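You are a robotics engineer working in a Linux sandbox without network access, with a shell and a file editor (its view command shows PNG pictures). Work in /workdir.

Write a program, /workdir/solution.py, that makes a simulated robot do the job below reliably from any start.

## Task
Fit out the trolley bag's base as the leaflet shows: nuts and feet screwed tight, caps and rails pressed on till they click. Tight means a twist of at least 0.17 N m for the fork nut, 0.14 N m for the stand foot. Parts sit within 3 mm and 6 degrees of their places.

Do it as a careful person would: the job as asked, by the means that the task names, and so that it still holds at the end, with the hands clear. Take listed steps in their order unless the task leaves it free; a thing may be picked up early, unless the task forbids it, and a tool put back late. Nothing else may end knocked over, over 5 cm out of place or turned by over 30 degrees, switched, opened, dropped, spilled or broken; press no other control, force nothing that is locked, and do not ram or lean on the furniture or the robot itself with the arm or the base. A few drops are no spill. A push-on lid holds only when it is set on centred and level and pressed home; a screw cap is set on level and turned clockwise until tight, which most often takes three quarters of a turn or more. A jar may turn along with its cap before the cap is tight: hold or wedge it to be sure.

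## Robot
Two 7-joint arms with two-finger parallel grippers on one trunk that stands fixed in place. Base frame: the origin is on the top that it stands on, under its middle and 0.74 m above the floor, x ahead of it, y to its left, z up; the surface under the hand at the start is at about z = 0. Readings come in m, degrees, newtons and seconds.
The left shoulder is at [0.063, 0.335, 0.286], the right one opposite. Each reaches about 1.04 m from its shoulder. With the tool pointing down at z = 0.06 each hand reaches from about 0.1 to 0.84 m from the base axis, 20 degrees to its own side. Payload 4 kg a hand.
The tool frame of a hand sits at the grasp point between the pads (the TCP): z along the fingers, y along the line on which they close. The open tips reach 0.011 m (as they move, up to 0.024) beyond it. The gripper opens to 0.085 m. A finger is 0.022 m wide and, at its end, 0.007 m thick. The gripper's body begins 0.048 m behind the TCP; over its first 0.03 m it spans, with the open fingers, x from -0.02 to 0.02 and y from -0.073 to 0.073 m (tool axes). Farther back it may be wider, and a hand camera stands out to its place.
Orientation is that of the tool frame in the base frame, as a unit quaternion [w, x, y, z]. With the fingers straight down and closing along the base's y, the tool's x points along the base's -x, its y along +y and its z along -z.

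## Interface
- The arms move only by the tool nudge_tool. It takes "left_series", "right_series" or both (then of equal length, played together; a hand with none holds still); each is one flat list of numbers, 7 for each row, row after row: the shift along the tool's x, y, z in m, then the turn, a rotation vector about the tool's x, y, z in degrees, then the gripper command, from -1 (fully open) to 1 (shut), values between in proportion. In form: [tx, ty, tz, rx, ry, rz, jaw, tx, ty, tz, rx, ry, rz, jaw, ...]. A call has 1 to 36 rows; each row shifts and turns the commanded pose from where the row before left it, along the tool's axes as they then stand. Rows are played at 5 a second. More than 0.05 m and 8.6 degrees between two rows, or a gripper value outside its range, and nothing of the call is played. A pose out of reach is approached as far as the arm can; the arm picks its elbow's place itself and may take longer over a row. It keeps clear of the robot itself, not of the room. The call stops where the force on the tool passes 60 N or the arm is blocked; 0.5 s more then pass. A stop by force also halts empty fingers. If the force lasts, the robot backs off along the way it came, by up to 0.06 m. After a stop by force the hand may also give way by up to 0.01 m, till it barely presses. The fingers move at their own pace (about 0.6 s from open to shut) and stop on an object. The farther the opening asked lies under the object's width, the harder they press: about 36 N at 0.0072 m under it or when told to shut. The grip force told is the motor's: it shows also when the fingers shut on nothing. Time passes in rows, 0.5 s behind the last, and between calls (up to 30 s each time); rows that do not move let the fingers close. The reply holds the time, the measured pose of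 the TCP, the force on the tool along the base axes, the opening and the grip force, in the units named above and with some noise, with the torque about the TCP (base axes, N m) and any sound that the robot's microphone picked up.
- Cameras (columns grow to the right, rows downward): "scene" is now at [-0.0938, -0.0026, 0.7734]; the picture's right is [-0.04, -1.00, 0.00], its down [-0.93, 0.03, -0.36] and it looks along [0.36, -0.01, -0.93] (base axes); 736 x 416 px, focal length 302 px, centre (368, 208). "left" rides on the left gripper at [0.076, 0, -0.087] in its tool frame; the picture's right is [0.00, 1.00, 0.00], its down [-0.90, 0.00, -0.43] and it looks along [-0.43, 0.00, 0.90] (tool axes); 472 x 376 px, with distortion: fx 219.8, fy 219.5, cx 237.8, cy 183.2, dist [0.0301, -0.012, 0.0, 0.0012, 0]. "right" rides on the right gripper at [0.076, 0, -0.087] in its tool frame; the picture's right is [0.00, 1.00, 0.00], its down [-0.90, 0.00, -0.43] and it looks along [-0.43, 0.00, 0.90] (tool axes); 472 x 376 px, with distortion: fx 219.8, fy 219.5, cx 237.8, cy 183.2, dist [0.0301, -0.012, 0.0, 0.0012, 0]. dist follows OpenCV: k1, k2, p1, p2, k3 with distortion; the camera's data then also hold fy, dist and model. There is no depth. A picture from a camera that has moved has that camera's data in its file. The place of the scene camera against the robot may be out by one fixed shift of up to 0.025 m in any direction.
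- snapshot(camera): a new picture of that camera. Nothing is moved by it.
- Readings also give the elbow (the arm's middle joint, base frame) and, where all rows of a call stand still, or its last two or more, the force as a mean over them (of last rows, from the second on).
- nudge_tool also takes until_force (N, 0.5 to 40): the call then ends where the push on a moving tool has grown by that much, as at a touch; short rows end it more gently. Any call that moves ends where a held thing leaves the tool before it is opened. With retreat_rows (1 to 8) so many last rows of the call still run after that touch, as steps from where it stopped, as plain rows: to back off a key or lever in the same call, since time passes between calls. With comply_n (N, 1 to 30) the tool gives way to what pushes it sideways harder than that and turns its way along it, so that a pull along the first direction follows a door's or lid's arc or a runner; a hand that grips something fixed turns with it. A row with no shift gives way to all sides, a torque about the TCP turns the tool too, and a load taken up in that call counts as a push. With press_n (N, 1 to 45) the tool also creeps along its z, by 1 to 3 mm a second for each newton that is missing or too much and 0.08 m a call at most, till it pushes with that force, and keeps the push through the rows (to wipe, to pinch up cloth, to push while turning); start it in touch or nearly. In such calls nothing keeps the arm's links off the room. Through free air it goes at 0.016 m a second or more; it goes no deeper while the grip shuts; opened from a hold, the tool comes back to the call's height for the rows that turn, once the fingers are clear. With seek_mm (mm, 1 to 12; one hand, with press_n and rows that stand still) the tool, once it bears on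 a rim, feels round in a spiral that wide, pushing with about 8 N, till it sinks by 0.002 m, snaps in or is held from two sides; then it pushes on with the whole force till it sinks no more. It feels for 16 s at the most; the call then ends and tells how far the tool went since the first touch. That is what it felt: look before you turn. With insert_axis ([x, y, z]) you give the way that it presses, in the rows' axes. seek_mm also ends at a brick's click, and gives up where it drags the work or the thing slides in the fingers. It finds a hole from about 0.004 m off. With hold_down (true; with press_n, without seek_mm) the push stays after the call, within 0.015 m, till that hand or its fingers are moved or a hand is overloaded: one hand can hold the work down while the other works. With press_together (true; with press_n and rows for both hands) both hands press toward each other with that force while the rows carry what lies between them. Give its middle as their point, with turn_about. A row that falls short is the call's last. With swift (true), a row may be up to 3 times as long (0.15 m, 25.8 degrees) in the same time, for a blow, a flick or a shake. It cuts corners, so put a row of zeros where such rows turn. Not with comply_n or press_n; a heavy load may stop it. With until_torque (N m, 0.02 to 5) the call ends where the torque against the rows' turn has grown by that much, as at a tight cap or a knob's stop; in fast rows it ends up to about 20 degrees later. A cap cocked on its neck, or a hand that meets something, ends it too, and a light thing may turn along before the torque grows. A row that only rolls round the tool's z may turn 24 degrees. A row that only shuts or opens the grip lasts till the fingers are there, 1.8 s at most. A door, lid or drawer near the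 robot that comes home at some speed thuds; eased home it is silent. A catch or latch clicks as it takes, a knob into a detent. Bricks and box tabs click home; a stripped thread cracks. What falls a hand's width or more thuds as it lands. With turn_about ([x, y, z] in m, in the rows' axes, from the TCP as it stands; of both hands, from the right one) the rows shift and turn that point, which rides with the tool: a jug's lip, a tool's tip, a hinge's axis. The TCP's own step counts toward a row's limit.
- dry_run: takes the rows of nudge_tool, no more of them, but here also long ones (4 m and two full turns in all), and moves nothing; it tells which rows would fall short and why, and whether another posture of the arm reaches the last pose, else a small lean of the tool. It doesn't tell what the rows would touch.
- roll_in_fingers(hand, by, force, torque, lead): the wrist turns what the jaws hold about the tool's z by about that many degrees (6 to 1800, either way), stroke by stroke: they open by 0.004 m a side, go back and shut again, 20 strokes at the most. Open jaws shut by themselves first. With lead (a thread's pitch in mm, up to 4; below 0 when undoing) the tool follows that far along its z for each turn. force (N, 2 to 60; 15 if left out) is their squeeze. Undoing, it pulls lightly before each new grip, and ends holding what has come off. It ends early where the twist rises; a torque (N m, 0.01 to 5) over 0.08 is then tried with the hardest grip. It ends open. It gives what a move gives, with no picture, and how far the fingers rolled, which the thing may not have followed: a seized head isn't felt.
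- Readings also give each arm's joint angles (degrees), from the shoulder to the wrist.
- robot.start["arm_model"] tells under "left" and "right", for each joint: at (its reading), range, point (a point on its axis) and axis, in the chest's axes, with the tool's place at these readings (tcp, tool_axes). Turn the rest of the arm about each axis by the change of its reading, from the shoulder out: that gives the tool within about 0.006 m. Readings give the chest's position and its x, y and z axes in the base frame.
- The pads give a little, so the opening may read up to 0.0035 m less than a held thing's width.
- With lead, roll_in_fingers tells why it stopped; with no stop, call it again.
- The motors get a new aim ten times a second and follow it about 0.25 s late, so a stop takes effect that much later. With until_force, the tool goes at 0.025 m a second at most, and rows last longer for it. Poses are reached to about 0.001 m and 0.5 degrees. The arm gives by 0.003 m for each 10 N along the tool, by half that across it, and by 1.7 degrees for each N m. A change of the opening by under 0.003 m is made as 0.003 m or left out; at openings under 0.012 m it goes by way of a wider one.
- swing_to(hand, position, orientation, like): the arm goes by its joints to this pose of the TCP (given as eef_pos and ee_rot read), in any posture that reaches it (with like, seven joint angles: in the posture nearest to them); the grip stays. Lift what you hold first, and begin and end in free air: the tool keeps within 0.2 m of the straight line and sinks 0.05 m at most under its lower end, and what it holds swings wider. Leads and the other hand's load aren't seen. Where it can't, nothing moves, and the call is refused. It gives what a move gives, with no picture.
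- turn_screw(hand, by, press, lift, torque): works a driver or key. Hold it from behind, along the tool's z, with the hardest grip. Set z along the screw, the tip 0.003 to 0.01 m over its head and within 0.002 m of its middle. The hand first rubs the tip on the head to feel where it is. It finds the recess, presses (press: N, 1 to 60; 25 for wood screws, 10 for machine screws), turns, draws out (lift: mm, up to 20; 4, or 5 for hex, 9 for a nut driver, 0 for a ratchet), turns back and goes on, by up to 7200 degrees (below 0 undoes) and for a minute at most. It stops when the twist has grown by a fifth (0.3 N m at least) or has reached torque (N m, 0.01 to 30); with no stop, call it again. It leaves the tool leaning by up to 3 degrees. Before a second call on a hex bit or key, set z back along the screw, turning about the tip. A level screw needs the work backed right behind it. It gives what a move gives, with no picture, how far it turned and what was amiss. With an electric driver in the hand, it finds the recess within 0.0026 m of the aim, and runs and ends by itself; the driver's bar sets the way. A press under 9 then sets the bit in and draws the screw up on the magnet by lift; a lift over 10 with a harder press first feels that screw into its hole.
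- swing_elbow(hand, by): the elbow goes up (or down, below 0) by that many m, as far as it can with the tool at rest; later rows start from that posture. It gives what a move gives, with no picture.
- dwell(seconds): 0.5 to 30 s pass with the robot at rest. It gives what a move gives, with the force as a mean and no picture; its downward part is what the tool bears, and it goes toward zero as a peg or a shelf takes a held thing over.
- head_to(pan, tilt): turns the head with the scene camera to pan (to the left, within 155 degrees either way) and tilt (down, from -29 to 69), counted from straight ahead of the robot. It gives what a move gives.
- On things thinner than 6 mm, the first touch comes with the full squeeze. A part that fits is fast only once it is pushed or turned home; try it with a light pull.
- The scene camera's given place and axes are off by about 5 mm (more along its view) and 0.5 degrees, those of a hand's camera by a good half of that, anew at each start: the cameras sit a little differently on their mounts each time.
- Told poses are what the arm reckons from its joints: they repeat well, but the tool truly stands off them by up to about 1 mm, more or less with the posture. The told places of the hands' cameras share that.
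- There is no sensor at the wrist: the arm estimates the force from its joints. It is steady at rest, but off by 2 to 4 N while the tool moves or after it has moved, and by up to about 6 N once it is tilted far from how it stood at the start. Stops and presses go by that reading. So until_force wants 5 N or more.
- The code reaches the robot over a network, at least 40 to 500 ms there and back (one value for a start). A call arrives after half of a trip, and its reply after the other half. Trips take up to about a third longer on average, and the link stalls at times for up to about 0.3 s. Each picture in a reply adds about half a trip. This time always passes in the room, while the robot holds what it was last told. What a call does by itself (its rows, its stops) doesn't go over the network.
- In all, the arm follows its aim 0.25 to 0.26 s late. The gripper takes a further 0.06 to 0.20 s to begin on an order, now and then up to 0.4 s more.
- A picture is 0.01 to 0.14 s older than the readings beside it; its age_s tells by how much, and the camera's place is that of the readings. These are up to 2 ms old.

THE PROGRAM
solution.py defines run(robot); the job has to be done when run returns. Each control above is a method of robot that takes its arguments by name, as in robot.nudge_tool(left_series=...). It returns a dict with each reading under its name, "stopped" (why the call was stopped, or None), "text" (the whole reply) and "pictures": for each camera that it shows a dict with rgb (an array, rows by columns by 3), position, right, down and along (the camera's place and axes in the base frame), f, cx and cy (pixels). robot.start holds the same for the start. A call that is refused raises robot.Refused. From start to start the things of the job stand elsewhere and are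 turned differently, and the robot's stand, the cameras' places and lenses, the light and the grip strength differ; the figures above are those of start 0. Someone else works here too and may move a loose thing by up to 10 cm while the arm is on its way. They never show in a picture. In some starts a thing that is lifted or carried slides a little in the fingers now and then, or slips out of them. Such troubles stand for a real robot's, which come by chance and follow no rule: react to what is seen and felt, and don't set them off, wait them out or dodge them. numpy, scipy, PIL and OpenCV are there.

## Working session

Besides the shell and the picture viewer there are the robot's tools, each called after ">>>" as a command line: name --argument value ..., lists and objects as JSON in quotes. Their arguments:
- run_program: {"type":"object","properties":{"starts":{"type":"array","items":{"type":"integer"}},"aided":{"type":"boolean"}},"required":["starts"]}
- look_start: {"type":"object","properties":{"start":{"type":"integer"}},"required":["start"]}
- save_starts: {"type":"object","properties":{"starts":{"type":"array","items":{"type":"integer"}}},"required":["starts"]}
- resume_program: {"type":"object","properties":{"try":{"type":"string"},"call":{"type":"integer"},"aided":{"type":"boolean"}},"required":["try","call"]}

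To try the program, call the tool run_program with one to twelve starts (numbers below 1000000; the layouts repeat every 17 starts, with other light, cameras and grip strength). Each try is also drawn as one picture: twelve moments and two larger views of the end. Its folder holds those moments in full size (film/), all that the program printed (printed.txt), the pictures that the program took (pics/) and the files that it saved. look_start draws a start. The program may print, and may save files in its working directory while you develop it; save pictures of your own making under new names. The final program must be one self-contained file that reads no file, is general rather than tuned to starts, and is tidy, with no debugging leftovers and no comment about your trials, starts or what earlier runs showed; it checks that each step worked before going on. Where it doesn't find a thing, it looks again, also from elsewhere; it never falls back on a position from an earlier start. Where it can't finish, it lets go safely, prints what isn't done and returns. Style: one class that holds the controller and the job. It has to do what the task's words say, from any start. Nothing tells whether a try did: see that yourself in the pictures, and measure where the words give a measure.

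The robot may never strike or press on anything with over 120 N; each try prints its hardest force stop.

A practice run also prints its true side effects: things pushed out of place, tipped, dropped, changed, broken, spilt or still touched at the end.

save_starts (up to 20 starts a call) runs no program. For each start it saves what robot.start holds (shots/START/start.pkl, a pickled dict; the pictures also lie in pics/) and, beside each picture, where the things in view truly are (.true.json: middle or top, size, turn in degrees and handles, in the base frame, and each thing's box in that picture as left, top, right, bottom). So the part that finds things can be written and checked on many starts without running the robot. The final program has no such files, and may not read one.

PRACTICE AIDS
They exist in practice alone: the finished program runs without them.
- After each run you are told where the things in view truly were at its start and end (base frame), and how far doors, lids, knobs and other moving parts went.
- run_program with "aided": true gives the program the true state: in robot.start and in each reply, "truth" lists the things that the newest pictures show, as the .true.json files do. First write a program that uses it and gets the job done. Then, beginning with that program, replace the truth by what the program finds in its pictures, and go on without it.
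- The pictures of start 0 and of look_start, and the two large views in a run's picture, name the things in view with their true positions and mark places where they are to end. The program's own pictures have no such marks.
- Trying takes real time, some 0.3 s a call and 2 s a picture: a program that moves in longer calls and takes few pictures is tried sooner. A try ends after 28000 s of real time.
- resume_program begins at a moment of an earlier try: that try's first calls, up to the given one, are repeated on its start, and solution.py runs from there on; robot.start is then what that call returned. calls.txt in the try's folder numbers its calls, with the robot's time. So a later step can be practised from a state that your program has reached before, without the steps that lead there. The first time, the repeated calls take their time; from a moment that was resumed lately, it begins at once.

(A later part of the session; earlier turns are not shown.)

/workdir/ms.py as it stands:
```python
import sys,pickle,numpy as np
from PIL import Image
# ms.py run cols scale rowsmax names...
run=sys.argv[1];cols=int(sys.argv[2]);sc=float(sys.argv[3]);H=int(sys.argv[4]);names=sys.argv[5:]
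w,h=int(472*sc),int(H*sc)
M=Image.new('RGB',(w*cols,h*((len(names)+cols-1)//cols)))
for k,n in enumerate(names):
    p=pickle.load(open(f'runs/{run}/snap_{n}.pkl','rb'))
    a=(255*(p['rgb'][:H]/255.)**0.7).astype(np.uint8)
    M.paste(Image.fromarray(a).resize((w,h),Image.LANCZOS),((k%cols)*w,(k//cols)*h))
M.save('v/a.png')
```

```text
  swing 5.9 [-23. -60.  94.  42.   7.  24. -70.] off 9.0
  swing 2.6 [ 34.  28. -11.  -4.  -0. -24. -21.] off 2.0
snap part7_a 187.8
snap part7_b 189.6
part 7 skid rail [0.454, 0.369, 0.018] 0 left
  swing 4.6 [ -8. -12.  -3.  16.  -6.   9.  70.] off 1.0
snap part8_a 195.9
snap part8_b 197.6
part 8 axle cap [0.217, 0.38, 0.026] 90 left
  swing 3.1 [-48.   3.  -1.  -4.   7.  16.  12.] off 3.0
snap part9_a 202.4
snap part9_b 204.1
part 9 stand foot [-0.001, 0.425, 0.031] 0 left
  swing 3.0 [ 44.  -1.  -9. -10. -20.  -4. -39.] off 1.0
snap part10_a 208.6
snap part10_b 210.3
part 10 fork nut [0.205, 0.439, 0.017] 0 left
  swing 2.6 [ 36.  10.  -6. -22.   9.  -2.  12.] off 1.0
snap part11_a 214.6
snap part11_b 216.3
part 11 skid rail [0.435, 0.448, 0.018] 0 left
  swing 1.7 [  2. -17.  -1.  13.  -0.   4.  -4.] off 2.0
snap part12_a 219.7
snap part12_b 221.6
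part 12 wheel fork [0.33, 0.469, 0.03] 8 left
  swing 5.6 [-19. -12.   3. -27.   1.  39. -91.] off 6.0
cpu 8.099150886

start 12: the program ran to its end; ended at 209 s after 105 calls; force stops 0; side effects: none; picture: runs/014_start12/film.png
truly, at the start (base frame, m): grab handle middle [0.382, -0.22, 0.026], turned 4.0 degrees; wheel fork middle [0.387, 0.305, 0.033], turned -90.0 degrees; trolley wheel middle [0.405, 0.235, 0.037], turned -40.0 degrees; axle pin middle [0.27, 0.358, 0.027], turned -180.0 degrees; wheel fork middle [0.329, -0.342, 0.029], turned -69.0 degrees; trolley wheel middle [0.405, -0.095, 0.037], turned -40.0 degrees; axle pin middle [0.271, -0.217, 0.027], turned 0.0 degrees; fork nut middle [0.017, 0.41, 0.008], turned -50.0 degrees; axle cap middle [0.217, 0.38, 0.026], turned 180.0 degrees; skid rail middle [0.458, 0.449, 0.017], turned -105.0 degrees; stand foot middle [0.206, 0.436, 0.04], turned -147.0 degrees; fork nut middle [0.097, -0.203, 0.008], turned 59.0 degrees; axle cap middle [0.217, -0.24, 0.026], turned 0.0 degrees; skid rail middle [0.39, 0.365, 0.018], turned -90.0 degrees; stand foot middle [0.148, -0.136, 0.04], turned -57.0 degrees; handle cap middle [0.163, -0.29, 0.016], turned 119.0 degrees
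truly, at the end (base frame, m): grab handle middle [0.382, -0.22, 0.026], turned 4.0 degrees; wheel fork middle [0.387, 0.305, 0.033], turned -90.0 degrees; trolley wheel middle [0.405, 0.235, 0.037], turned -40.0 degrees; axle pin middle [0.27, 0.358, 0.027], turned -180.0 degrees; wheel fork middle [0.329, -0.342, 0.029], turned -69.0 degrees; trolley wheel middle [0.405, -0.095, 0.037], turned -40.0 degrees; axle pin middle [0.271, -0.217, 0.027], turned 0.0 degrees; fork nut middle [0.017, 0.41, 0.008], turned -50.0 degrees; axle cap middle [0.217, 0.38, 0.026], turned 180.0 degrees; skid rail middle [0.458, 0.449, 0.017], turned -105.0 degrees; stand foot middle [0.206, 0.436, 0.04], turned -147.0 degrees; handle cap middle [0.235, 0.297, 0.016], turned 65.0 degrees; fork nut middle [0.097, -0.203, 0.008], turned 59.0 degrees; axle cap middle [0.217, -0.24, 0.026], turned 0.0 degrees; skid rail middle [0.39, 0.365, 0.018], turned -90.0 degrees; stand foot middle [0.148, -0.136, 0.04], turned -57.0 degrees
right_sur1 87.0
  swing 5.3 [-69.  -2.  53.  -3.  19.  13.  82.] off 2.0
snap right_sur2 92.3
  swing 3.5 [ 21.  27. -52.  -9.  -8. -21. -31.] off 0.0
snap part0_a 95.8
snap part0_b 97.2
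part 0 wheel fork [0.329, -0.342, 0.029] 18 right
  swing 10.8 [ -42.   -9.    5.  -32.    0.   41. -200.] off 7.0
  swing 4.3 [ 41.   5. -15.  -7.   1.   2.  64.] off 4.0
  swing 3.8 [ 67.  47.   3. -40. -11.   4. -39.] off 1.0
snap part1_a 117.3
snap part1_b 118.6
part 1 handle cap [0.163, -0.29, 0.016] 0 left
  swing 1.4 [-9. -2.  1. -4. 10. -4.  9.] off 1.0
snap part2_a 121.2
snap part2_b 122.4
part 2 grab handle [0.382, -0.22, 0.026] 0 left
  swing 3.6 [ 27. -22.   0.  43.   0. -21. -57.] off 0.0
snap part3_a 127.0
snap part3_b 128.2
part 3 fork nut [0.097, -0.203, 0.008] 0 left
  swing 1.3 [-6. -2.  0. -7.  0. 10.  6.] off 0.0
snap part4_a 130.8
snap part4_b 132.0
part 4 stand foot [0.148, -0.136, 0.04] 0 left
  swing 4.1 [-66. -10.   2.   6.  -1.   4. -21.] off 2.0
snap part5_a 136.1
snap part5_b 137.5
part 5 trolley wheel [0.405, 0.235, 0.037] 90 left
  swing 4.1 [-59. -18.   6. -18.   0.  37.  43.] off 8.0
  swing 5.7 [106.  44. -26. -32.  15. -10.  -5.] off 2.0
snap part6_a 147.3
snap part6_b 149.3
part 6 handle cap [0.235, 0.297, 0.016] 0 right
  swing 6.6 [-17. -65. 112.  53.  -6.   2.  -4.] off 9.0
  swing 3.1 [ 46.  18.  -7.   7.   0. -25. -30.] off 1.0
snap part7_a 160.2
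snap part7_b 161.5
part 7 wheel fork [0.387, 0.305, 0.033] 0 left
  swing 2.7 [ -0.  -1.   1.  -2.  15.  13. -39.] off 1.0
snap part8_a 165.3
snap part8_b 166.6
part 8 axle pin [0.27, 0.358, 0.027] 90 left
  swing 1.8 [-24.   8.   2. -18. -15.  -1.   8.] off 2.0
snap part9_a 169.6
snap part9_b 171.1
part 9 skid rail [0.39, 0.365, 0.018] 0 left
  swing 4.9 [-36. -15.   8. -22.   1.  38.  80.] off 11.0
  swing 5.1 [ 22.  56. -95. -38.  -6. -24.  71.] off 1.0
snap part10_a 182.3
snap part10_b 183.6
part 10 axle cap [0.217, 0.38, 0.026] 90 right
  swing 5.1 [-28. -61.  94.  44.   5.  22. -65.] off 9.0
  swing 4.0 [-50.  18. -10.  30.  -3. -18.  66.] off 1.0
snap part11_a 194.8
snap part11_b 196.1
part 11 fork nut [0.017, 0.41, 0.008] 0 left
  swing 3.1 [ 53.  -8.  -4. -12. -16.   2. -47.] off 2.0
snap part12_a 200.4
snap part12_b 201.7
part 12 stand foot [0.206, 0.436, 0.04] 0 left
  swing 2.9 [ 42.  21.  -4. -43.  14.   9. -27.] off 1.0
snap part13_a 204.6
snap part13_b 205.9
part 13 skid rail [0.458, 0.449, 0.017] 11 left
  swing 2.3 [-30. -24.   3.  -7.   1.  31. -20.] off 4.0
cpu 8.20169272

start 13: the program ran to its end; ended at 200 s after 93 calls; force stops 0; side effects: none; picture: runs/014_start13/film.png
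truly, at the start (base frame, m): grab handle middle [0.412, -0.335, 0.026], turned 23.0 degrees; wheel fork middle [0.404, 0.165, 0.033], turned -98.0 degrees; trolley wheel middle [0.455, 0.085, 0.037], turned 5.0 degrees; axle pin middle [0.32, 0.208, 0.027], turned -180.0 degrees; wheel fork middle [0.407, -0.482, 0.03], turned -44.0 degrees; trolley wheel middle [0.455, -0.245, 0.037], turned 5.0 degrees; axle pin middle [0.321, -0.367, 0.027], turned 0.0 degrees; fork nut middle [0.238, 0.152, 0.017], turned 88.0 degrees; axle cap middle [0.267, 0.23, 0.026], turned 180.0 degrees; skid rail middle [0.342, 0.325, 0.009], turned -82.0 degrees; stand foot middle [0.084, 0.082, 0.031], turned 105.0 degrees; handle cap middle [0.217, 0.285, 0.016], turned -10.0 degrees; fork nut middle [0.225, -0.407, 0.017], turned 26.0 degrees; axle cap middle [0.267, -0.39, 0.026], turned 0.0 degrees; skid rail middle [0.44, 0.215, 0.018], turned -90.0 degrees; stand foot middle [0.271, -0.287, 0.04], turned 153.0 degrees
truly, at the end (base frame, m): grab handle middle [0.412, -0.335, 0.026], turned 23.0 degrees; wheel fork middle [0.404, 0.165, 0.033], turned -98.0 degrees; trolley wheel middle [0.455, 0.085, 0.037], turned 5.0 degrees; axle pin middle [0.32, 0.208, 0.027], turned -180.0 degrees; wheel fork middle [0.407, -0.482, 0.03], turned -44.0 degrees; trolley wheel middle [0.455, -0.245, 0.037], turned 5.0 degrees; axle pin middle [0.321, -0.367, 0.027], turned 0.0 degrees; fork nut middle [0.238, 0.152, 0.017], turned 88.0 degrees; axle cap middle [0.267, 0.23, 0.026], turned 180.0 degrees; skid rail middle [0.342, 0.325, 0.009], turned -82.0 degrees; stand foot middle [0.084, 0.082, 0.031], turned 105.0 degrees; handle cap middle [0.217, 0.285, 0.016], turned -10.0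 degrees; fork nut middle [0.225, -0.407, 0.017], turned 26.0 degrees; axle cap middle [0.267, -0.39, 0.026], turned 0.0 degrees; skid rail middle [0.44, 0.215, 0.018], turned -90.0 degrees; stand foot middle [0.271, -0.287, 0.04], turned 153.0 degrees
 -32.   17.  -49.  -28.   -9.    7. -222.] off 4.0
  swing 5.8 [108.  15.   1.  10.   0. -24. -56.] off 1.0
snap right_cal0 67.4
  swing 4.6 [ 11. -12.  -3.  29.  25. -24.  54.] off 5.0
snap right_cal1 72.0
  swing 7.8 [-14.  11.   2. -27. -16.  30. 122.] off 2.0
snap right_cal2 79.8
  swing 5.0 [-67. -27.   3.  19. -14.  -8. -33.] off 1.0
snap right_sur0 84.8
  swing 7.9 [ 36.  -6.   1.   4.  -5.  18. 116.] off 2.0
snap right_sur1 92.7
  swing 4.4 [-37.   2.  52.  -6.  16.   1.  21.] off 2.0
snap right_sur2 97.1
  swing 4.4 [ -1.  37. -55. -26.  -7. -15. -12.] off 1.0
snap part0_a 101.5
snap part0_b 103.8
part 0 wheel fork [0.407, -0.482, 0.03] 8 right
  swing 1.8 [-10.  -7.   2.  12. -15.   6.  -7.] off 1.0
snap part1_a 107.5
snap part1_b 109.8
part 1 fork nut [0.225, -0.407, 0.017] 0 right
  swing 3.2 [ 46.  13.  -5. -31.  14.   5. -32.] off 2.0
snap part2_a 115.2
snap part2_b 117.3
part 2 grab handle [0.412, -0.335, 0.026] 0 right
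  swing 2.2 [ 25. -18.  -0.   9.   0.   9.   5.] off 1.0
snap part3_a 121.5
snap part3_b 123.7
part 3 stand foot [0.271, -0.287, 0.04] 0 right
  swing 4.5 [ 58.  30.  -8. -55. -12.  31. -31.] off 4.0
snap part4_a 128.2
snap part4_b 130.3
part 4 stand foot [0.084, 0.082, 0.031] 0 right
  swing 3.3 [-20.  18.   2. -48.  17.  23.  13.] off 3.0
snap part5_a 135.6
snap part5_b 137.7
part 5 trolley wheel [0.455, 0.085, 0.037] 90 right
  swing 3.3 [30. -3.  1.  3. -1. -0.  1.] off 3.0
snap part6_a 141.0
snap part6_b 143.2
part 6 fork nut [0.238, 0.152, 0.017] 0 right
  swing 3.1 [ -7.  18.   6. -45.  -4.  27. -17.] off 1.0
snap part7_a 148.6
snap part7_b 150.6
part 7 wheel fork [0.404, 0.165, 0.033] 0 right
  swing 2.2 [ 12.   8.  -1. -21.   1.  13. -13.] off 1.0
snap part8_a 154.8
snap part8_b 156.9
part 8 axle pin [0.32, 0.208, 0.027] 90 right
  swing 1.9 [-13.   1.   1.  -6.  -1.   5.  14.] off 2.0
snap part9_a 160.8
snap part9_b 162.9
part 9 skid rail [0.44, 0.215, 0.018] 0 right
  swing 2.1 [21. -6.  2.  8. -2. -2. 11.] off 0.0
snap part10_a 167.1
snap part10_b 169.2
part 10 axle cap [0.267, 0.23, 0.026] 90 right
  swing 1.2 [ 1. -1. -0. -0.  0.  1. -1.] off 2.0
snap part11_a 172.4
snap part11_b 174.5
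part 11 handle cap [0.217, 0.285, 0.016] 0 right
  swing 11.7 [-118.  -50.   10.   45.   -3.    6. -209.] off 8.0
  swing 3.8 [ 56.  15.  -5.  22.   1. -36.  22.] off 0.0
snap part12_a 192.2
snap part12_b 194.4
part 12 skid rail [0.342, 0.325, 0.009] 90 left
  swing 3.4 [-42. -10.   9. -31.  -0.  41. -32.] off 10.0
cpu 7.40846422

start 15: the program ran to its end; ended at 222 s after 104 calls; force stops 0; side effects: none; picture: runs/014_start15/film.png
truly, at the start (base frame, m): grab handle middle [0.405, -0.276, 0.026], turned 176.0 degrees; wheel fork middle [0.387, 0.305, 0.033], turned -90.0 degrees; trolley wheel middle [0.405, 0.235, 0.037], turned 3.0 degrees; axle pin middle [0.27, 0.358, 0.027], turned -180.0 degrees; wheel fork middle [0.352, -0.211, 0.033], turned -86.0 degrees; trolley wheel middle [0.405, -0.095, 0.037], turned 3.0 degrees; axle pin middle [0.271, -0.217, 0.027], turned 0.0 degrees; fork nut middle [0.08, 0.237, 0.008], turned -49.0 degrees; axle cap middle [0.217, 0.38, 0.026], turned 180.0 degrees; skid rail middle [0.305, 0.453, 0.017], turned -157.0 degrees; stand foot middle [0.175, 0.302, 0.04], turned 91.0 degrees; fork nut middle [0.133, -0.2, 0.017], turned 107.0 degrees; axle cap middle [0.217, -0.24, 0.026], turned 0.0 degrees; skid rail middle [0.402, 0.404, 0.018], turned -134.0 degrees; stand foot middle [0.215, -0.182, 0.04], turned 2.0 degrees; handle cap middle [0.009, -0.22, 0.007], turned 33.0 degrees
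truly, at the end (base frame, m): grab handle middle [0.405, -0.276, 0.026], turned 176.0 degrees; wheel fork middle [0.387, 0.305, 0.033], turned -90.0 degrees; trolley wheel middle [0.405, 0.235, 0.037], turned 3.0 degrees; axle pin middle [0.27, 0.358, 0.027], turned -180.0 degrees; wheel fork middle [0.352, -0.211, 0.033], turned -86.0 degrees; trolley wheel middle [0.405, -0.095, 0.037], turned 3.0 degrees; axle pin middle [0.271, -0.217, 0.027], turned 0.0 degrees; fork nut middle [0.08, 0.237, 0.008], turned -49.0 degrees; axle cap middle [0.217, 0.38, 0.026], turned 180.0 degrees; skid rail middle [0.305, 0.453, 0.017], turned -157.0 degrees; stand foot middle [0.175, 0.302, 0.04], turned 91.0 degrees; handle cap middle [0.129, 0.411, 0.016], turned 102.0 degrees; fork nut middle [0.133, -0.2, 0.017], turned 107.0 degrees; axle cap middle [0.217, -0.24, 0.026], turned 0.0 degrees; skid rail middle [0.402, 0.404, 0.018], turned -134.0 degrees; stand foot middle [0.215, -0.182, 0.04], turned 2.0 degrees
 -10. -21.] off 1.0
snap right_sur0 90.5
  swing 3.6 [48. -1. -1.  0. -5.  6. 43.] off 0.0
snap right_sur1 94.1
  swing 5.3 [-65.   1.  54.  -5.  19.  11.  78.] off 3.0
snap right_sur2 99.4
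  swing 4.1 [ 28.  38. -55. -23.  -7. -19. -40.] off 1.0
snap part0_a 103.5
snap part0_b 105.2
part 0 grab handle [0.405, -0.276, 0.026] 0 right
  swing 10.3 [ -48.  -18.   12.  -19.   -2.   36. -186.] off 10.0
  swing 7.1 [138.  26.  -3.   6. -19. -39. -43.] off 0.0
snap part1_a 124.8
snap part1_b 126.4
part 1 handle cap [0.009, -0.22, 0.007] 0 left
  swing 6.4 [-80. -22.   2.   7.  16.  23. 111.] off 4.0
  swing 7.0 [  50.   51.   -1.  -59.   -2.    7. -120.] off 3.0
snap part2_a 143.6
snap part2_b 145.2
part 2 wheel fork [0.352, -0.211, 0.033] 0 left
  swing 1.6 [ 15.  -6.   1.  10.  -0.  -4. -14.] off 2.0
snap part3_a 148.1
snap part3_b 149.7
part 3 fork nut [0.133, -0.2, 0.017] 0 left
  swing 1.9 [-15.   3.  -1. -18.   0.  15.  14.] off 1.0
snap part4_a 153.2
snap part4_b 154.7
part 4 stand foot [0.215, -0.182, 0.04] 0 left
  swing 4.4 [-66. -18.   0.  22.  -0.  -4.   6.] off 2.0
snap part5_a 159.1
snap part5_b 160.7
part 5 trolley wheel [0.405, 0.235, 0.037] 90 left
  swing 5.1 [-57. -18.   9. -18.  -0.  37.  72.] off 10.0
  swing 6.1 [118.  30. -12.  -3. -18. -29. -20.] off 1.0
snap part6_a 171.9
snap part6_b 173.5
part 6 fork nut [0.08, 0.237, 0.008] 0 right
  swing 1.9 [ -0.   1.   1. -15.  18.  16.  21.] off 1.0
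snap part7_a 177.1
snap part7_b 178.7
part 7 stand foot [0.175, 0.302, 0.04] 0 right
  swing 7.1 [-124.  -52.    6.   48.    0.    3.    3.] off 7.0
  swing 3.3 [ 52.  16. -11.  10.   1. -26.  20.] off 1.0
snap part8_a 189.1
snap part8_b 190.6
part 8 wheel fork [0.387, 0.305, 0.033] 0 left
  swing 1.7 [-12.   1.  -1.  -4.  -9.  16.  16.] off 1.0
snap part9_a 193.7
snap part9_b 195.3
part 9 axle pin [0.27, 0.358, 0.027] 90 left
  swing 1.2 [ 4. -3. -2. -1. -1.  3. -5.] off 0.0
snap part10_a 198.0
snap part10_b 199.6
part 10 axle cap [0.217, 0.38, 0.026] 90 left
  swing 1.9 [ 20.   7.  -5. -17.   5.  -5.   2.] off 0.0
snap part11_a 203.0
snap part11_b 204.8
part 11 skid rail [0.402, 0.404, 0.018] 0 left
  swing 1.8 [ 5.  0. -1. 12.  1. 18. -6.] off 0.0
snap part12_a 209.0
snap part12_b 210.6
part 12 handle cap [0.129, 0.411, 0.016] 0 left
  swing 1.6 [  6. -11.  -5.  -3.  -8. -15.  -5.] off 1.0
snap part13_a 213.7
snap part13_b 215.5
part 13 skid rail [0.305, 0.453, 0.017] 11 left
  swing 5.5 [-17.  -9.   6. -32.   1.  41. -91.] off 11.0
cpu 7.459413449

start 16: the program ran to its end; ended at 203 s after 100 calls; force stops 0; side effects: none; picture: runs/014_start16/film.png
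truly, at the start (base frame, m): grab handle middle [0.391, -0.334, 0.024], turned -97.0 degrees; wheel fork middle [0.451, 0.343, 0.033], turned 176.0 degrees; trolley wheel middle [0.405, 0.235, 0.037], turned -24.0 degrees; axle pin middle [0.27, 0.358, 0.027], turned -180.0 degrees; wheel fork middle [0.33, -0.169, 0.033], turned -14.0 degrees; trolley wheel middle [0.405, -0.095, 0.037], turned -24.0 degrees; axle pin middle [0.271, -0.217, 0.027], turned 0.0 degrees; axle cap middle [0.217, 0.38, 0.026], turned 180.0 degrees; skid rail middle [0.39, 0.415, 0.018], turned -90.0 degrees; stand foot middle [0.2, 0.327, 0.04], turned 93.0 degrees; handle cap middle [0.114, 0.246, 0.008], turned 79.0 degrees; fork nut middle [0.108, -0.264, 0.012], turned 89.0 degrees; axle cap middle [0.217, -0.24, 0.026], turned 0.0 degrees; skid rail middle [0.308, 0.344, 0.018], turned -177.0 degrees; stand foot middle [0.14, -0.123, 0.04], turned -169.0 degrees; handle cap middle [0.063, -0.256, 0.007], turned -52.0 degrees
truly, at the end (base frame, m): grab handle middle [0.391, -0.334, 0.024], turned -97.0 degrees; wheel fork middle [0.451, 0.343, 0.033], turned 176.0 degrees; trolley wheel middle [0.405, 0.235, 0.037], turned -24.0 degrees; axle pin middle [0.27, 0.358, 0.027], turned -180.0 degrees; wheel fork middle [0.33, -0.169, 0.033], turned -14.0 degrees; trolley wheel middle [0.405, -0.095, 0.037], turned -24.0 degrees; axle pin middle [0.271, -0.217, 0.027], turned 0.0 degrees; fork nut middle [0.172, 0.459, 0.012], turned 24.0 degrees; axle cap middle [0.217, 0.38, 0.026], turned 180.0 degrees; skid rail middle [0.39, 0.415, 0.018], turned -90.0 degrees; stand foot middle [0.2, 0.327, 0.04], turned 93.0 degrees; handle cap middle [0.114, 0.246, 0.008], turned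 79.0 degrees; fork nut middle [0.108, -0.264, 0.012], turned 89.0 degrees; axle cap middle [0.217, -0.24, 0.026], turned 0.0 degrees; skid rail middle [0.308, 0.344, 0.018], turned -177.0 degrees; stand foot middle [0.14, -0.123, 0.04], turned -169.0 degrees
116.] off 1.0
snap right_cal2 85.8
  swing 4.4 [-70. -40.   0.  35. -15.  -9. -17.] off 1.0
snap right_sur0 90.2
  swing 3.6 [48. -1. -1.  1. -5.  6. 42.] off 1.0
snap right_sur1 93.8
  swing 5.2 [-63.   2.  53.  -6.  19.  10.  76.] off 2.0
snap right_sur2 99.0
  swing 3.9 [ 20.  35. -54. -19.  -8. -20. -32.] off 1.0
snap part0_a 102.9
snap part0_b 104.4
part 0 grab handle [0.391, -0.334, 0.024] 6 right
  swing 10.9 [ -38.  -16.   12.  -22.   -0.   38. -197.] off 11.0
  swing 6.5 [119.  46.  -3. -37. -17. -13. -33.] off 2.0
snap part1_a 123.2
snap part1_b 124.8
part 1 fork nut [0.108, -0.264, 0.012] 90 left
  swing 2.0 [-10.   3.   0.  -0. -20.   1.  22.] off 1.0
snap part2_a 129.2
snap part2_b 130.8
part 2 handle cap [0.063, -0.256, 0.007] 0 left
  swing 2.8 [ -9.  13.   4. -44.  38.  35. -15.] off 1.0
snap part3_a 135.1
snap part3_b 136.7
part 3 wheel fork [0.33, -0.169, 0.033] 0 left
  swing 1.7 [19. -8. -0.  4.  0.  4. 11.] off 0.0
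snap part4_a 139.7
snap part4_b 141.2
part 4 stand foot [0.14, -0.123, 0.04] 0 left
  swing 3.9 [-57.  -9.   2.   4.  -1.   5.  30.] off 2.0
snap part5_a 145.1
snap part5_b 146.7
part 5 trolley wheel [0.405, 0.235, 0.037] 90 left
  swing 4.2 [-61. -18.   4. -18.   1.  37. -19.] off 7.0
  swing 5.8 [110.  39. -12. -21. -14. -11.  11.] off 1.0
snap part6_a 156.7
snap part6_b 158.2
part 6 handle cap [0.114, 0.246, 0.008] 86 right
  swing 2.2 [ -2.   0.  -0. -14.  15.   8.  27.] off 1.0
snap part7_a 162.0
snap part7_b 163.5
part 7 stand foot [0.2, 0.327, 0.04] 0 right
  swing 6.2 [-27. -68.  95.  61.   8.  -2. -37.] off 9.0
  swing 2.7 [ 37.  10.  -6.  18.   0. -28.   9.] off 0.0
snap part8_a 172.4
snap part8_b 174.1
part 8 wheel fork [0.451, 0.343, 0.033] 0 left
  swing 1.4 [  4. -10.  -0.  12.   1.  -2.  -5.] off 1.0
snap part9_a 176.8
snap part9_b 178.4
part 9 skid rail [0.308, 0.344, 0.018] 0 left
  swing 2.0 [-14.   8.   0. -15. -14.  18.  24.] off 1.0
snap part10_a 181.9
snap part10_b 183.6
part 10 axle pin [0.27, 0.358, 0.027] 90 left
  swing 1.5 [12.  0. -2. -5.  6.  7. 11.] off 1.0
snap part11_a 186.4
snap part11_b 187.9
part 11 axle cap [0.217, 0.38, 0.026] 90 left
  swing 1.8 [ 18.   6.  -5. -15.   5.  -5.   3.] off 0.0
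snap part12_a 191.0
snap part12_b 192.5
part 12 skid rail [0.39, 0.415, 0.018] 0 left
  swing 1.7 [-16.  -6.   0.   9.  -2.  12. -12.] off 1.0
snap part13_a 195.7
snap part13_b 197.2
part 13 fork nut [0.172, 0.459, 0.012] 53 left
  swing 4.7 [ -4. -10.   2. -34.  -2.  28. -77.] off 8.0
cpu 7.602127879
```

```bash
cat /tmp/load.txt | head -40; cd /workdir; for s in 2 3 4 5 6 8 10 11 12 13 15 16; do echo $s $(stat -c %y runs/014_start$s/snap_scene.pkl | cut -c12-19) $(stat -c %y runs/014_start$s/printed.txt | cut -c12-19) $(grep -c STOP runs/014_start$s/printed.txt); done; df -h /workdir | tail -1; du -sh runs
```

```text
05:03:17 0.06 0.06 0.01 2/126 2601 0 288
05:04:03 0.10 0.07 0.01 1/148 2646 12 543
05:04:48 0.10 0.07 0.01 4/168 2689 24 806
05:05:33 0.25 0.12 0.03 2/188 2732 36 1067
05:06:18 0.41 0.18 0.05 3/183 2748 33 1015
05:07:03 0.92 0.36 0.12 1/179 2755 30 957
05:07:48 0.66 0.37 0.14 2/160 2799 18 707
05:08:33 0.47 0.36 0.14 2/136 2834 3 442
2 05:04:23 05:07:11 0
3 05:04:29 05:05:35 0
4 05:05:23 05:08:27 0
5 05:03:52 05:07:02 0
6 05:05:22 05:08:27 0
8 05:05:22 05:08:48 0
10 05:03:51 05:07:20 0
11 05:03:50 05:07:44 0
12 05:04:44 05:08:06 0
13 05:03:43 05:07:10 0
15 05:04:36 05:08:10 0
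16 05:05:22 05:08:28 0
/dev/vda        252G  2.0G   80G   3% /
581M	runs
```

```bash
cd /workdir && python3 ms.py 014_start4 4 0.8 376 left_cal0 left_cal1 left_cal2 left_sur0 left_sur1 left_sur2 right_cal0 right_cal1 right_cal2 right_sur0 right_sur1 right_sur2
```

```text
(no output)
```

View /workdir/v/a.png

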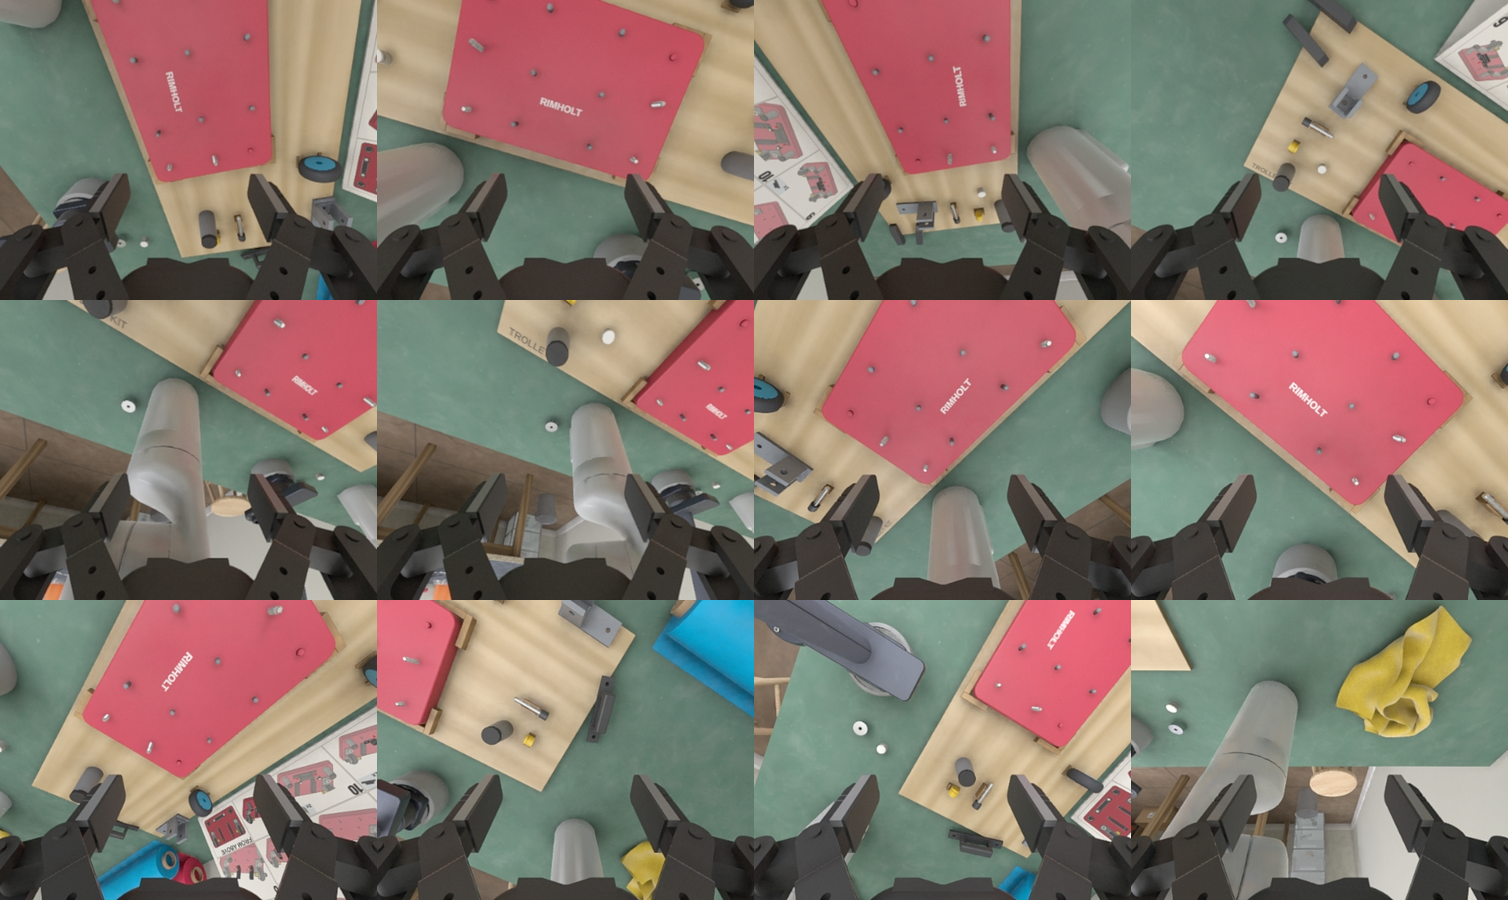

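```bash
cd /workdir && ls . src dev runs && cat mk.sh && wc -l src/*.py && cat src/a_head.py src/b_shape.py
```

```text
.:
dev
lay.py
mk.sh
mont.py
ms.py
pics
runs
shots
solution.py
src
start0
tab.py
v

dev:
armconst.py
base.py
cam.py
e1.py
e10.py
e2.py
e3.py
e4.py
e5.py
e6.py
e7.py
e8.py
e9.py
k1.py
lab.py
m1.py
m10.py
m2.py
m3.py
m4.py
m5.py
m6.py
m7.py
m8.py
m9.py
mock.py
t1.py
vis.py

runs:
002_start1
003_start0
004_start0
005_start0
006_start0
007_start0
008_start0
008_start17
009_start0
010_start0
011_start0
012_start0
013_start0
014_start10
014_start11
014_start12
014_start13
014_start15
014_start16
014_start2
014_start3
014_start4
014_start5
014_start6
014_start8

src:
a_head.py
b_shape.py
c_vision.py
d_arm.py
e_kit.py
g_job.py
#!/bin/sh
# mk.sh [eN]: the program alone, or with an experiment behind it
if [ -z "$1" ]; then cat src/[a-z]_*.py > solution.py; else cat src/[a-y]_*.py dev/armconst.py dev/$1.py > solution.py; fi
   93 src/a_head.py
  101 src/b_shape.py
   89 src/c_vision.py
   75 src/d_arm.py
   79 src/e_kit.py
  195 src/g_job.py
  632 total
"""Fits out the trolley bag's base as its leaflet shows.

Lengths are in metres. A pose is a 4x4 matrix; a part's own z is its upright or its axis.
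"""
import functools
import itertools
import math
from types import SimpleNamespace as Bag

import cv2
import numpy as np
from scipy.spatial import ConvexHull
from scipy.spatial.transform import Rotation

MM = 0.001
X, Y, Z = np.eye(3)
HANDS = ("left", "right")


# ---------------------------------------------------------------- poses

def unit(v):
    v = np.asarray(v, float)
    return v / np.linalg.norm(v, axis=-1, keepdims=True)


def rotation(vector):
    return cv2.Rodrigues(np.asarray(vector, float))[0]


def rotation_vector(matrix):
    return Rotation.from_matrix(matrix[:3, :3]).as_rotvec()


def pose_of(position=(0, 0, 0), axes=None):
    pose = np.eye(4)
    pose[:3, 3] = position
    if axes is not None:
        pose[:3, :3] = axes
    return pose


def shift(x=0.0, y=0.0, z=0.0):
    return pose_of((x, y, z))


def turn(axis, degrees):
    return pose_of(axes=rotation(unit(axis) * math.radians(degrees)))


def inverse(pose):
    return pose_of(-pose[:3, :3].T @ pose[:3, 3], pose[:3, :3].T)


def carry(pose, points):
    return np.asarray(points, float) @ pose[:3, :3].T + pose[:3, 3]


def moved(pose, vector):
    return pose_of(pose[:3, 3] + vector, pose[:3, :3])


def twisted(pose, twist):
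    """The pose shifted by twist[:3] and turned about its origin by twist[3:], in outer axes."""
    return pose_of(pose[:3, 3] + twist[:3], rotation(twist[3:]) @ pose[:3, :3])


def angle_between(a, b):
    return math.degrees(math.acos(np.clip(unit(a) @ unit(b), -1, 1)))


def apart(a, b):
    """Distance and angle in degrees between two poses."""
    cosine = (np.trace(a[:3, :3].T @ b[:3, :3]) - 1) / 2
    return np.linalg.norm(a[:3, 3] - b[:3, 3]), math.degrees(math.acos(np.clip(cosine, -1, 1)))


def heading(vector):
    return math.degrees(math.atan2(vector[1], vector[0]))


def aligning(a, b):
    """The least turn that takes direction a to direction b."""
    axis = np.cross(a, b)
    if np.linalg.norm(axis) < 1e-9:
        axis = np.cross(a, X if abs(unit(a)[0]) < 0.9 else Y)
    return turn(axis, angle_between(a, b))


def pointing_down(yaw=0.0, pitch=0.0):
    return turn(Z, yaw) @ turn(Y, 180 + pitch)


# ---------------------------------------------------------------- shapes, as unions of convex pieces

def box(x0, x1, y0, y1, z0, z1):
    return np.array(list(itertools.product((x0, x1), (y0, y1), (z0, z1))), float) * MM


def lathe(profile, x=0.0, y=0.0, sides=32):
    """A convex body of revolution from (radius, height) pairs in mm."""
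    angles = np.arange(sides) * 2 * np.pi / sides
    return np.array([(x + r * math.cos(a), y + r * math.sin(a), z) for r, z in profile for a in angles]) * MM


def rounded_box(half_x, half_y, radius, levels):
    """A slab with round upright corners; levels are (inset, height) pairs in mm."""
    points = []
    for (inset, z), quarter, step in itertools.product(levels, range(4), range(7)):
        a, middle = (quarter + step / 6) * np.pi / 2, (quarter + 0.5) * np.pi / 2
        points.append((math.copysign(half_x - radius, math.cos(middle)) + (radius - inset) * math.cos(a),
                       math.copysign(half_y - radius, math.sin(middle)) + (radius - inset) * math.sin(a), z))
    return np.array(points) * MM


def ring(centre, normal, radius):
    """The rim of a hole or of a coloured disc, in mm."""
    return np.array(centre, float) * MM, np.array(normal, float), radius * MM


def make_shape(pieces, rings=(), spacing=1.5):
    """Bounding planes of each piece, and points along all edges with the normals of their two faces."""
    planes, rows = [], []
    for points in pieces:
        hull = ConvexHull(points)
        planes.append(np.unique(hull.equations.round(6) + 0.0, axis=0))
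        for face, neighbours in enumerate(hull.neighbors):
            for corner, other in enumerate(neighbours):
                n1, n2 = hull.equations[face, :3], hull.equations[other, :3]
                if other > face and n1 @ n2 < 0.9999:
                    a, b = points[np.delete(hull.simplices[face], corner)]
                    length = np.linalg.norm(b - a)
                    count = max(1, round(length / (spacing * MM)))
                    rows += [np.r_[a + (b - a) * (k + 0.5) / count, (b - a) / length, n1, n2,
                                   n1 @ n2 < 0.6, length / count] for k in range(count)]
    for centre, normal, radius in rings:
        u = aligning(Z, normal)[:3, 0]
        v = np.cross(normal, u)
        count = max(12, round(2 * np.pi * radius / (spacing * MM)))
        for a in np.arange(count) * 2 * np.pi / count:
            rows.append(np.r_[centre + radius * (u * math.cos(a) + v * math.sin(a)), v * math.cos(a) - u * math.sin(a),
                              normal, normal, 1, 2 * np.pi * radius / count])
    rows = np.array(rows)
    corners = np.vstack(pieces)
    middle = (corners.min(0) + corners.max(0)) / 2
    return Bag(pieces=pieces, planes=planes, low=corners.min(0), high=corners.max(0), points=rows[:, :3], tangents=rows[:, 3:6], face1=rows[:, 6:9],
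               face2=rows[:, 9:12], sharp=rows[:, 12] > 0, lengths=rows[:, 13], corners=corners, middle=middle,
               radius=np.linalg.norm(corners - middle, axis=1).max())


def skin(pieces, spacing):
    """Points all over the surface of convex pieces, about so many mm apart."""
    points = []
    for piece in pieces:
        for a, b, c in piece[ConvexHull(piece).simplices]:
            count = math.ceil(max(np.linalg.norm([b - a, c - a, c - b], axis=1)) / (0.6 * spacing * MM))
            shares = np.argwhere(np.tri(count + 1)[::-1]) / count
            points.append(a + shares @ [b - a, c - a])
    points = np.vstack(points)
    middle = points.mean(0)
    points = points[np.argsort(-np.linalg.norm(points - middle, axis=1))]
    return points[np.unique((points / (spacing * MM)).round(), axis=0, return_index=True)[1]]


def first_hit(shape, eye, rays):
    """Where eye + t * ray first enters the shape (t; infinite for a miss), in the shape's frame."""
    best = np.full(len(rays), np.inf)
    for planes in shape.planes:
        slope = rays @ planes[:, :3].T
        slope[np.abs(slope) < 1e-12] = 1e-12
        t = -(planes[:, :3] @ eye + planes[:, 3]) / slope
        enter, leave = np.where(slope < 0, t, -np.inf).max(1), np.where(slope > 0, t, np.inf).min(1)
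        best = np.where((enter < leave) & (leave > 0), np.minimum(best, enter), best)
    return best


def clearance(shape, points):
    """A lower bound of each point's distance from the shape; below zero inside it."""
    return np.min([(points @ planes[:, :3].T + planes[:, 3]).max(1) for planes in shape.planes], axis=0)


def gap_to(shape, pose, points, within):
    """The least clearance of the points from a placed shape, if under `within`."""
    local = (points - pose[:3, 3]) @ pose[:3, :3]
    near = local[((local > shape.low - within) & (local < shape.high + within)).all(1)]
    return min(within, clearance(shape, near).min()) if len(near) else within


def along_segment(a, b, points):
    """Each point's distance from the segment between a and b."""
    share = np.clip((points - a) @ (b - a) / ((b - a) @ (b - a)), 0, 1)
    return np.linalg.norm(points - a - share[:, None] * (b - a), axis=1)
```

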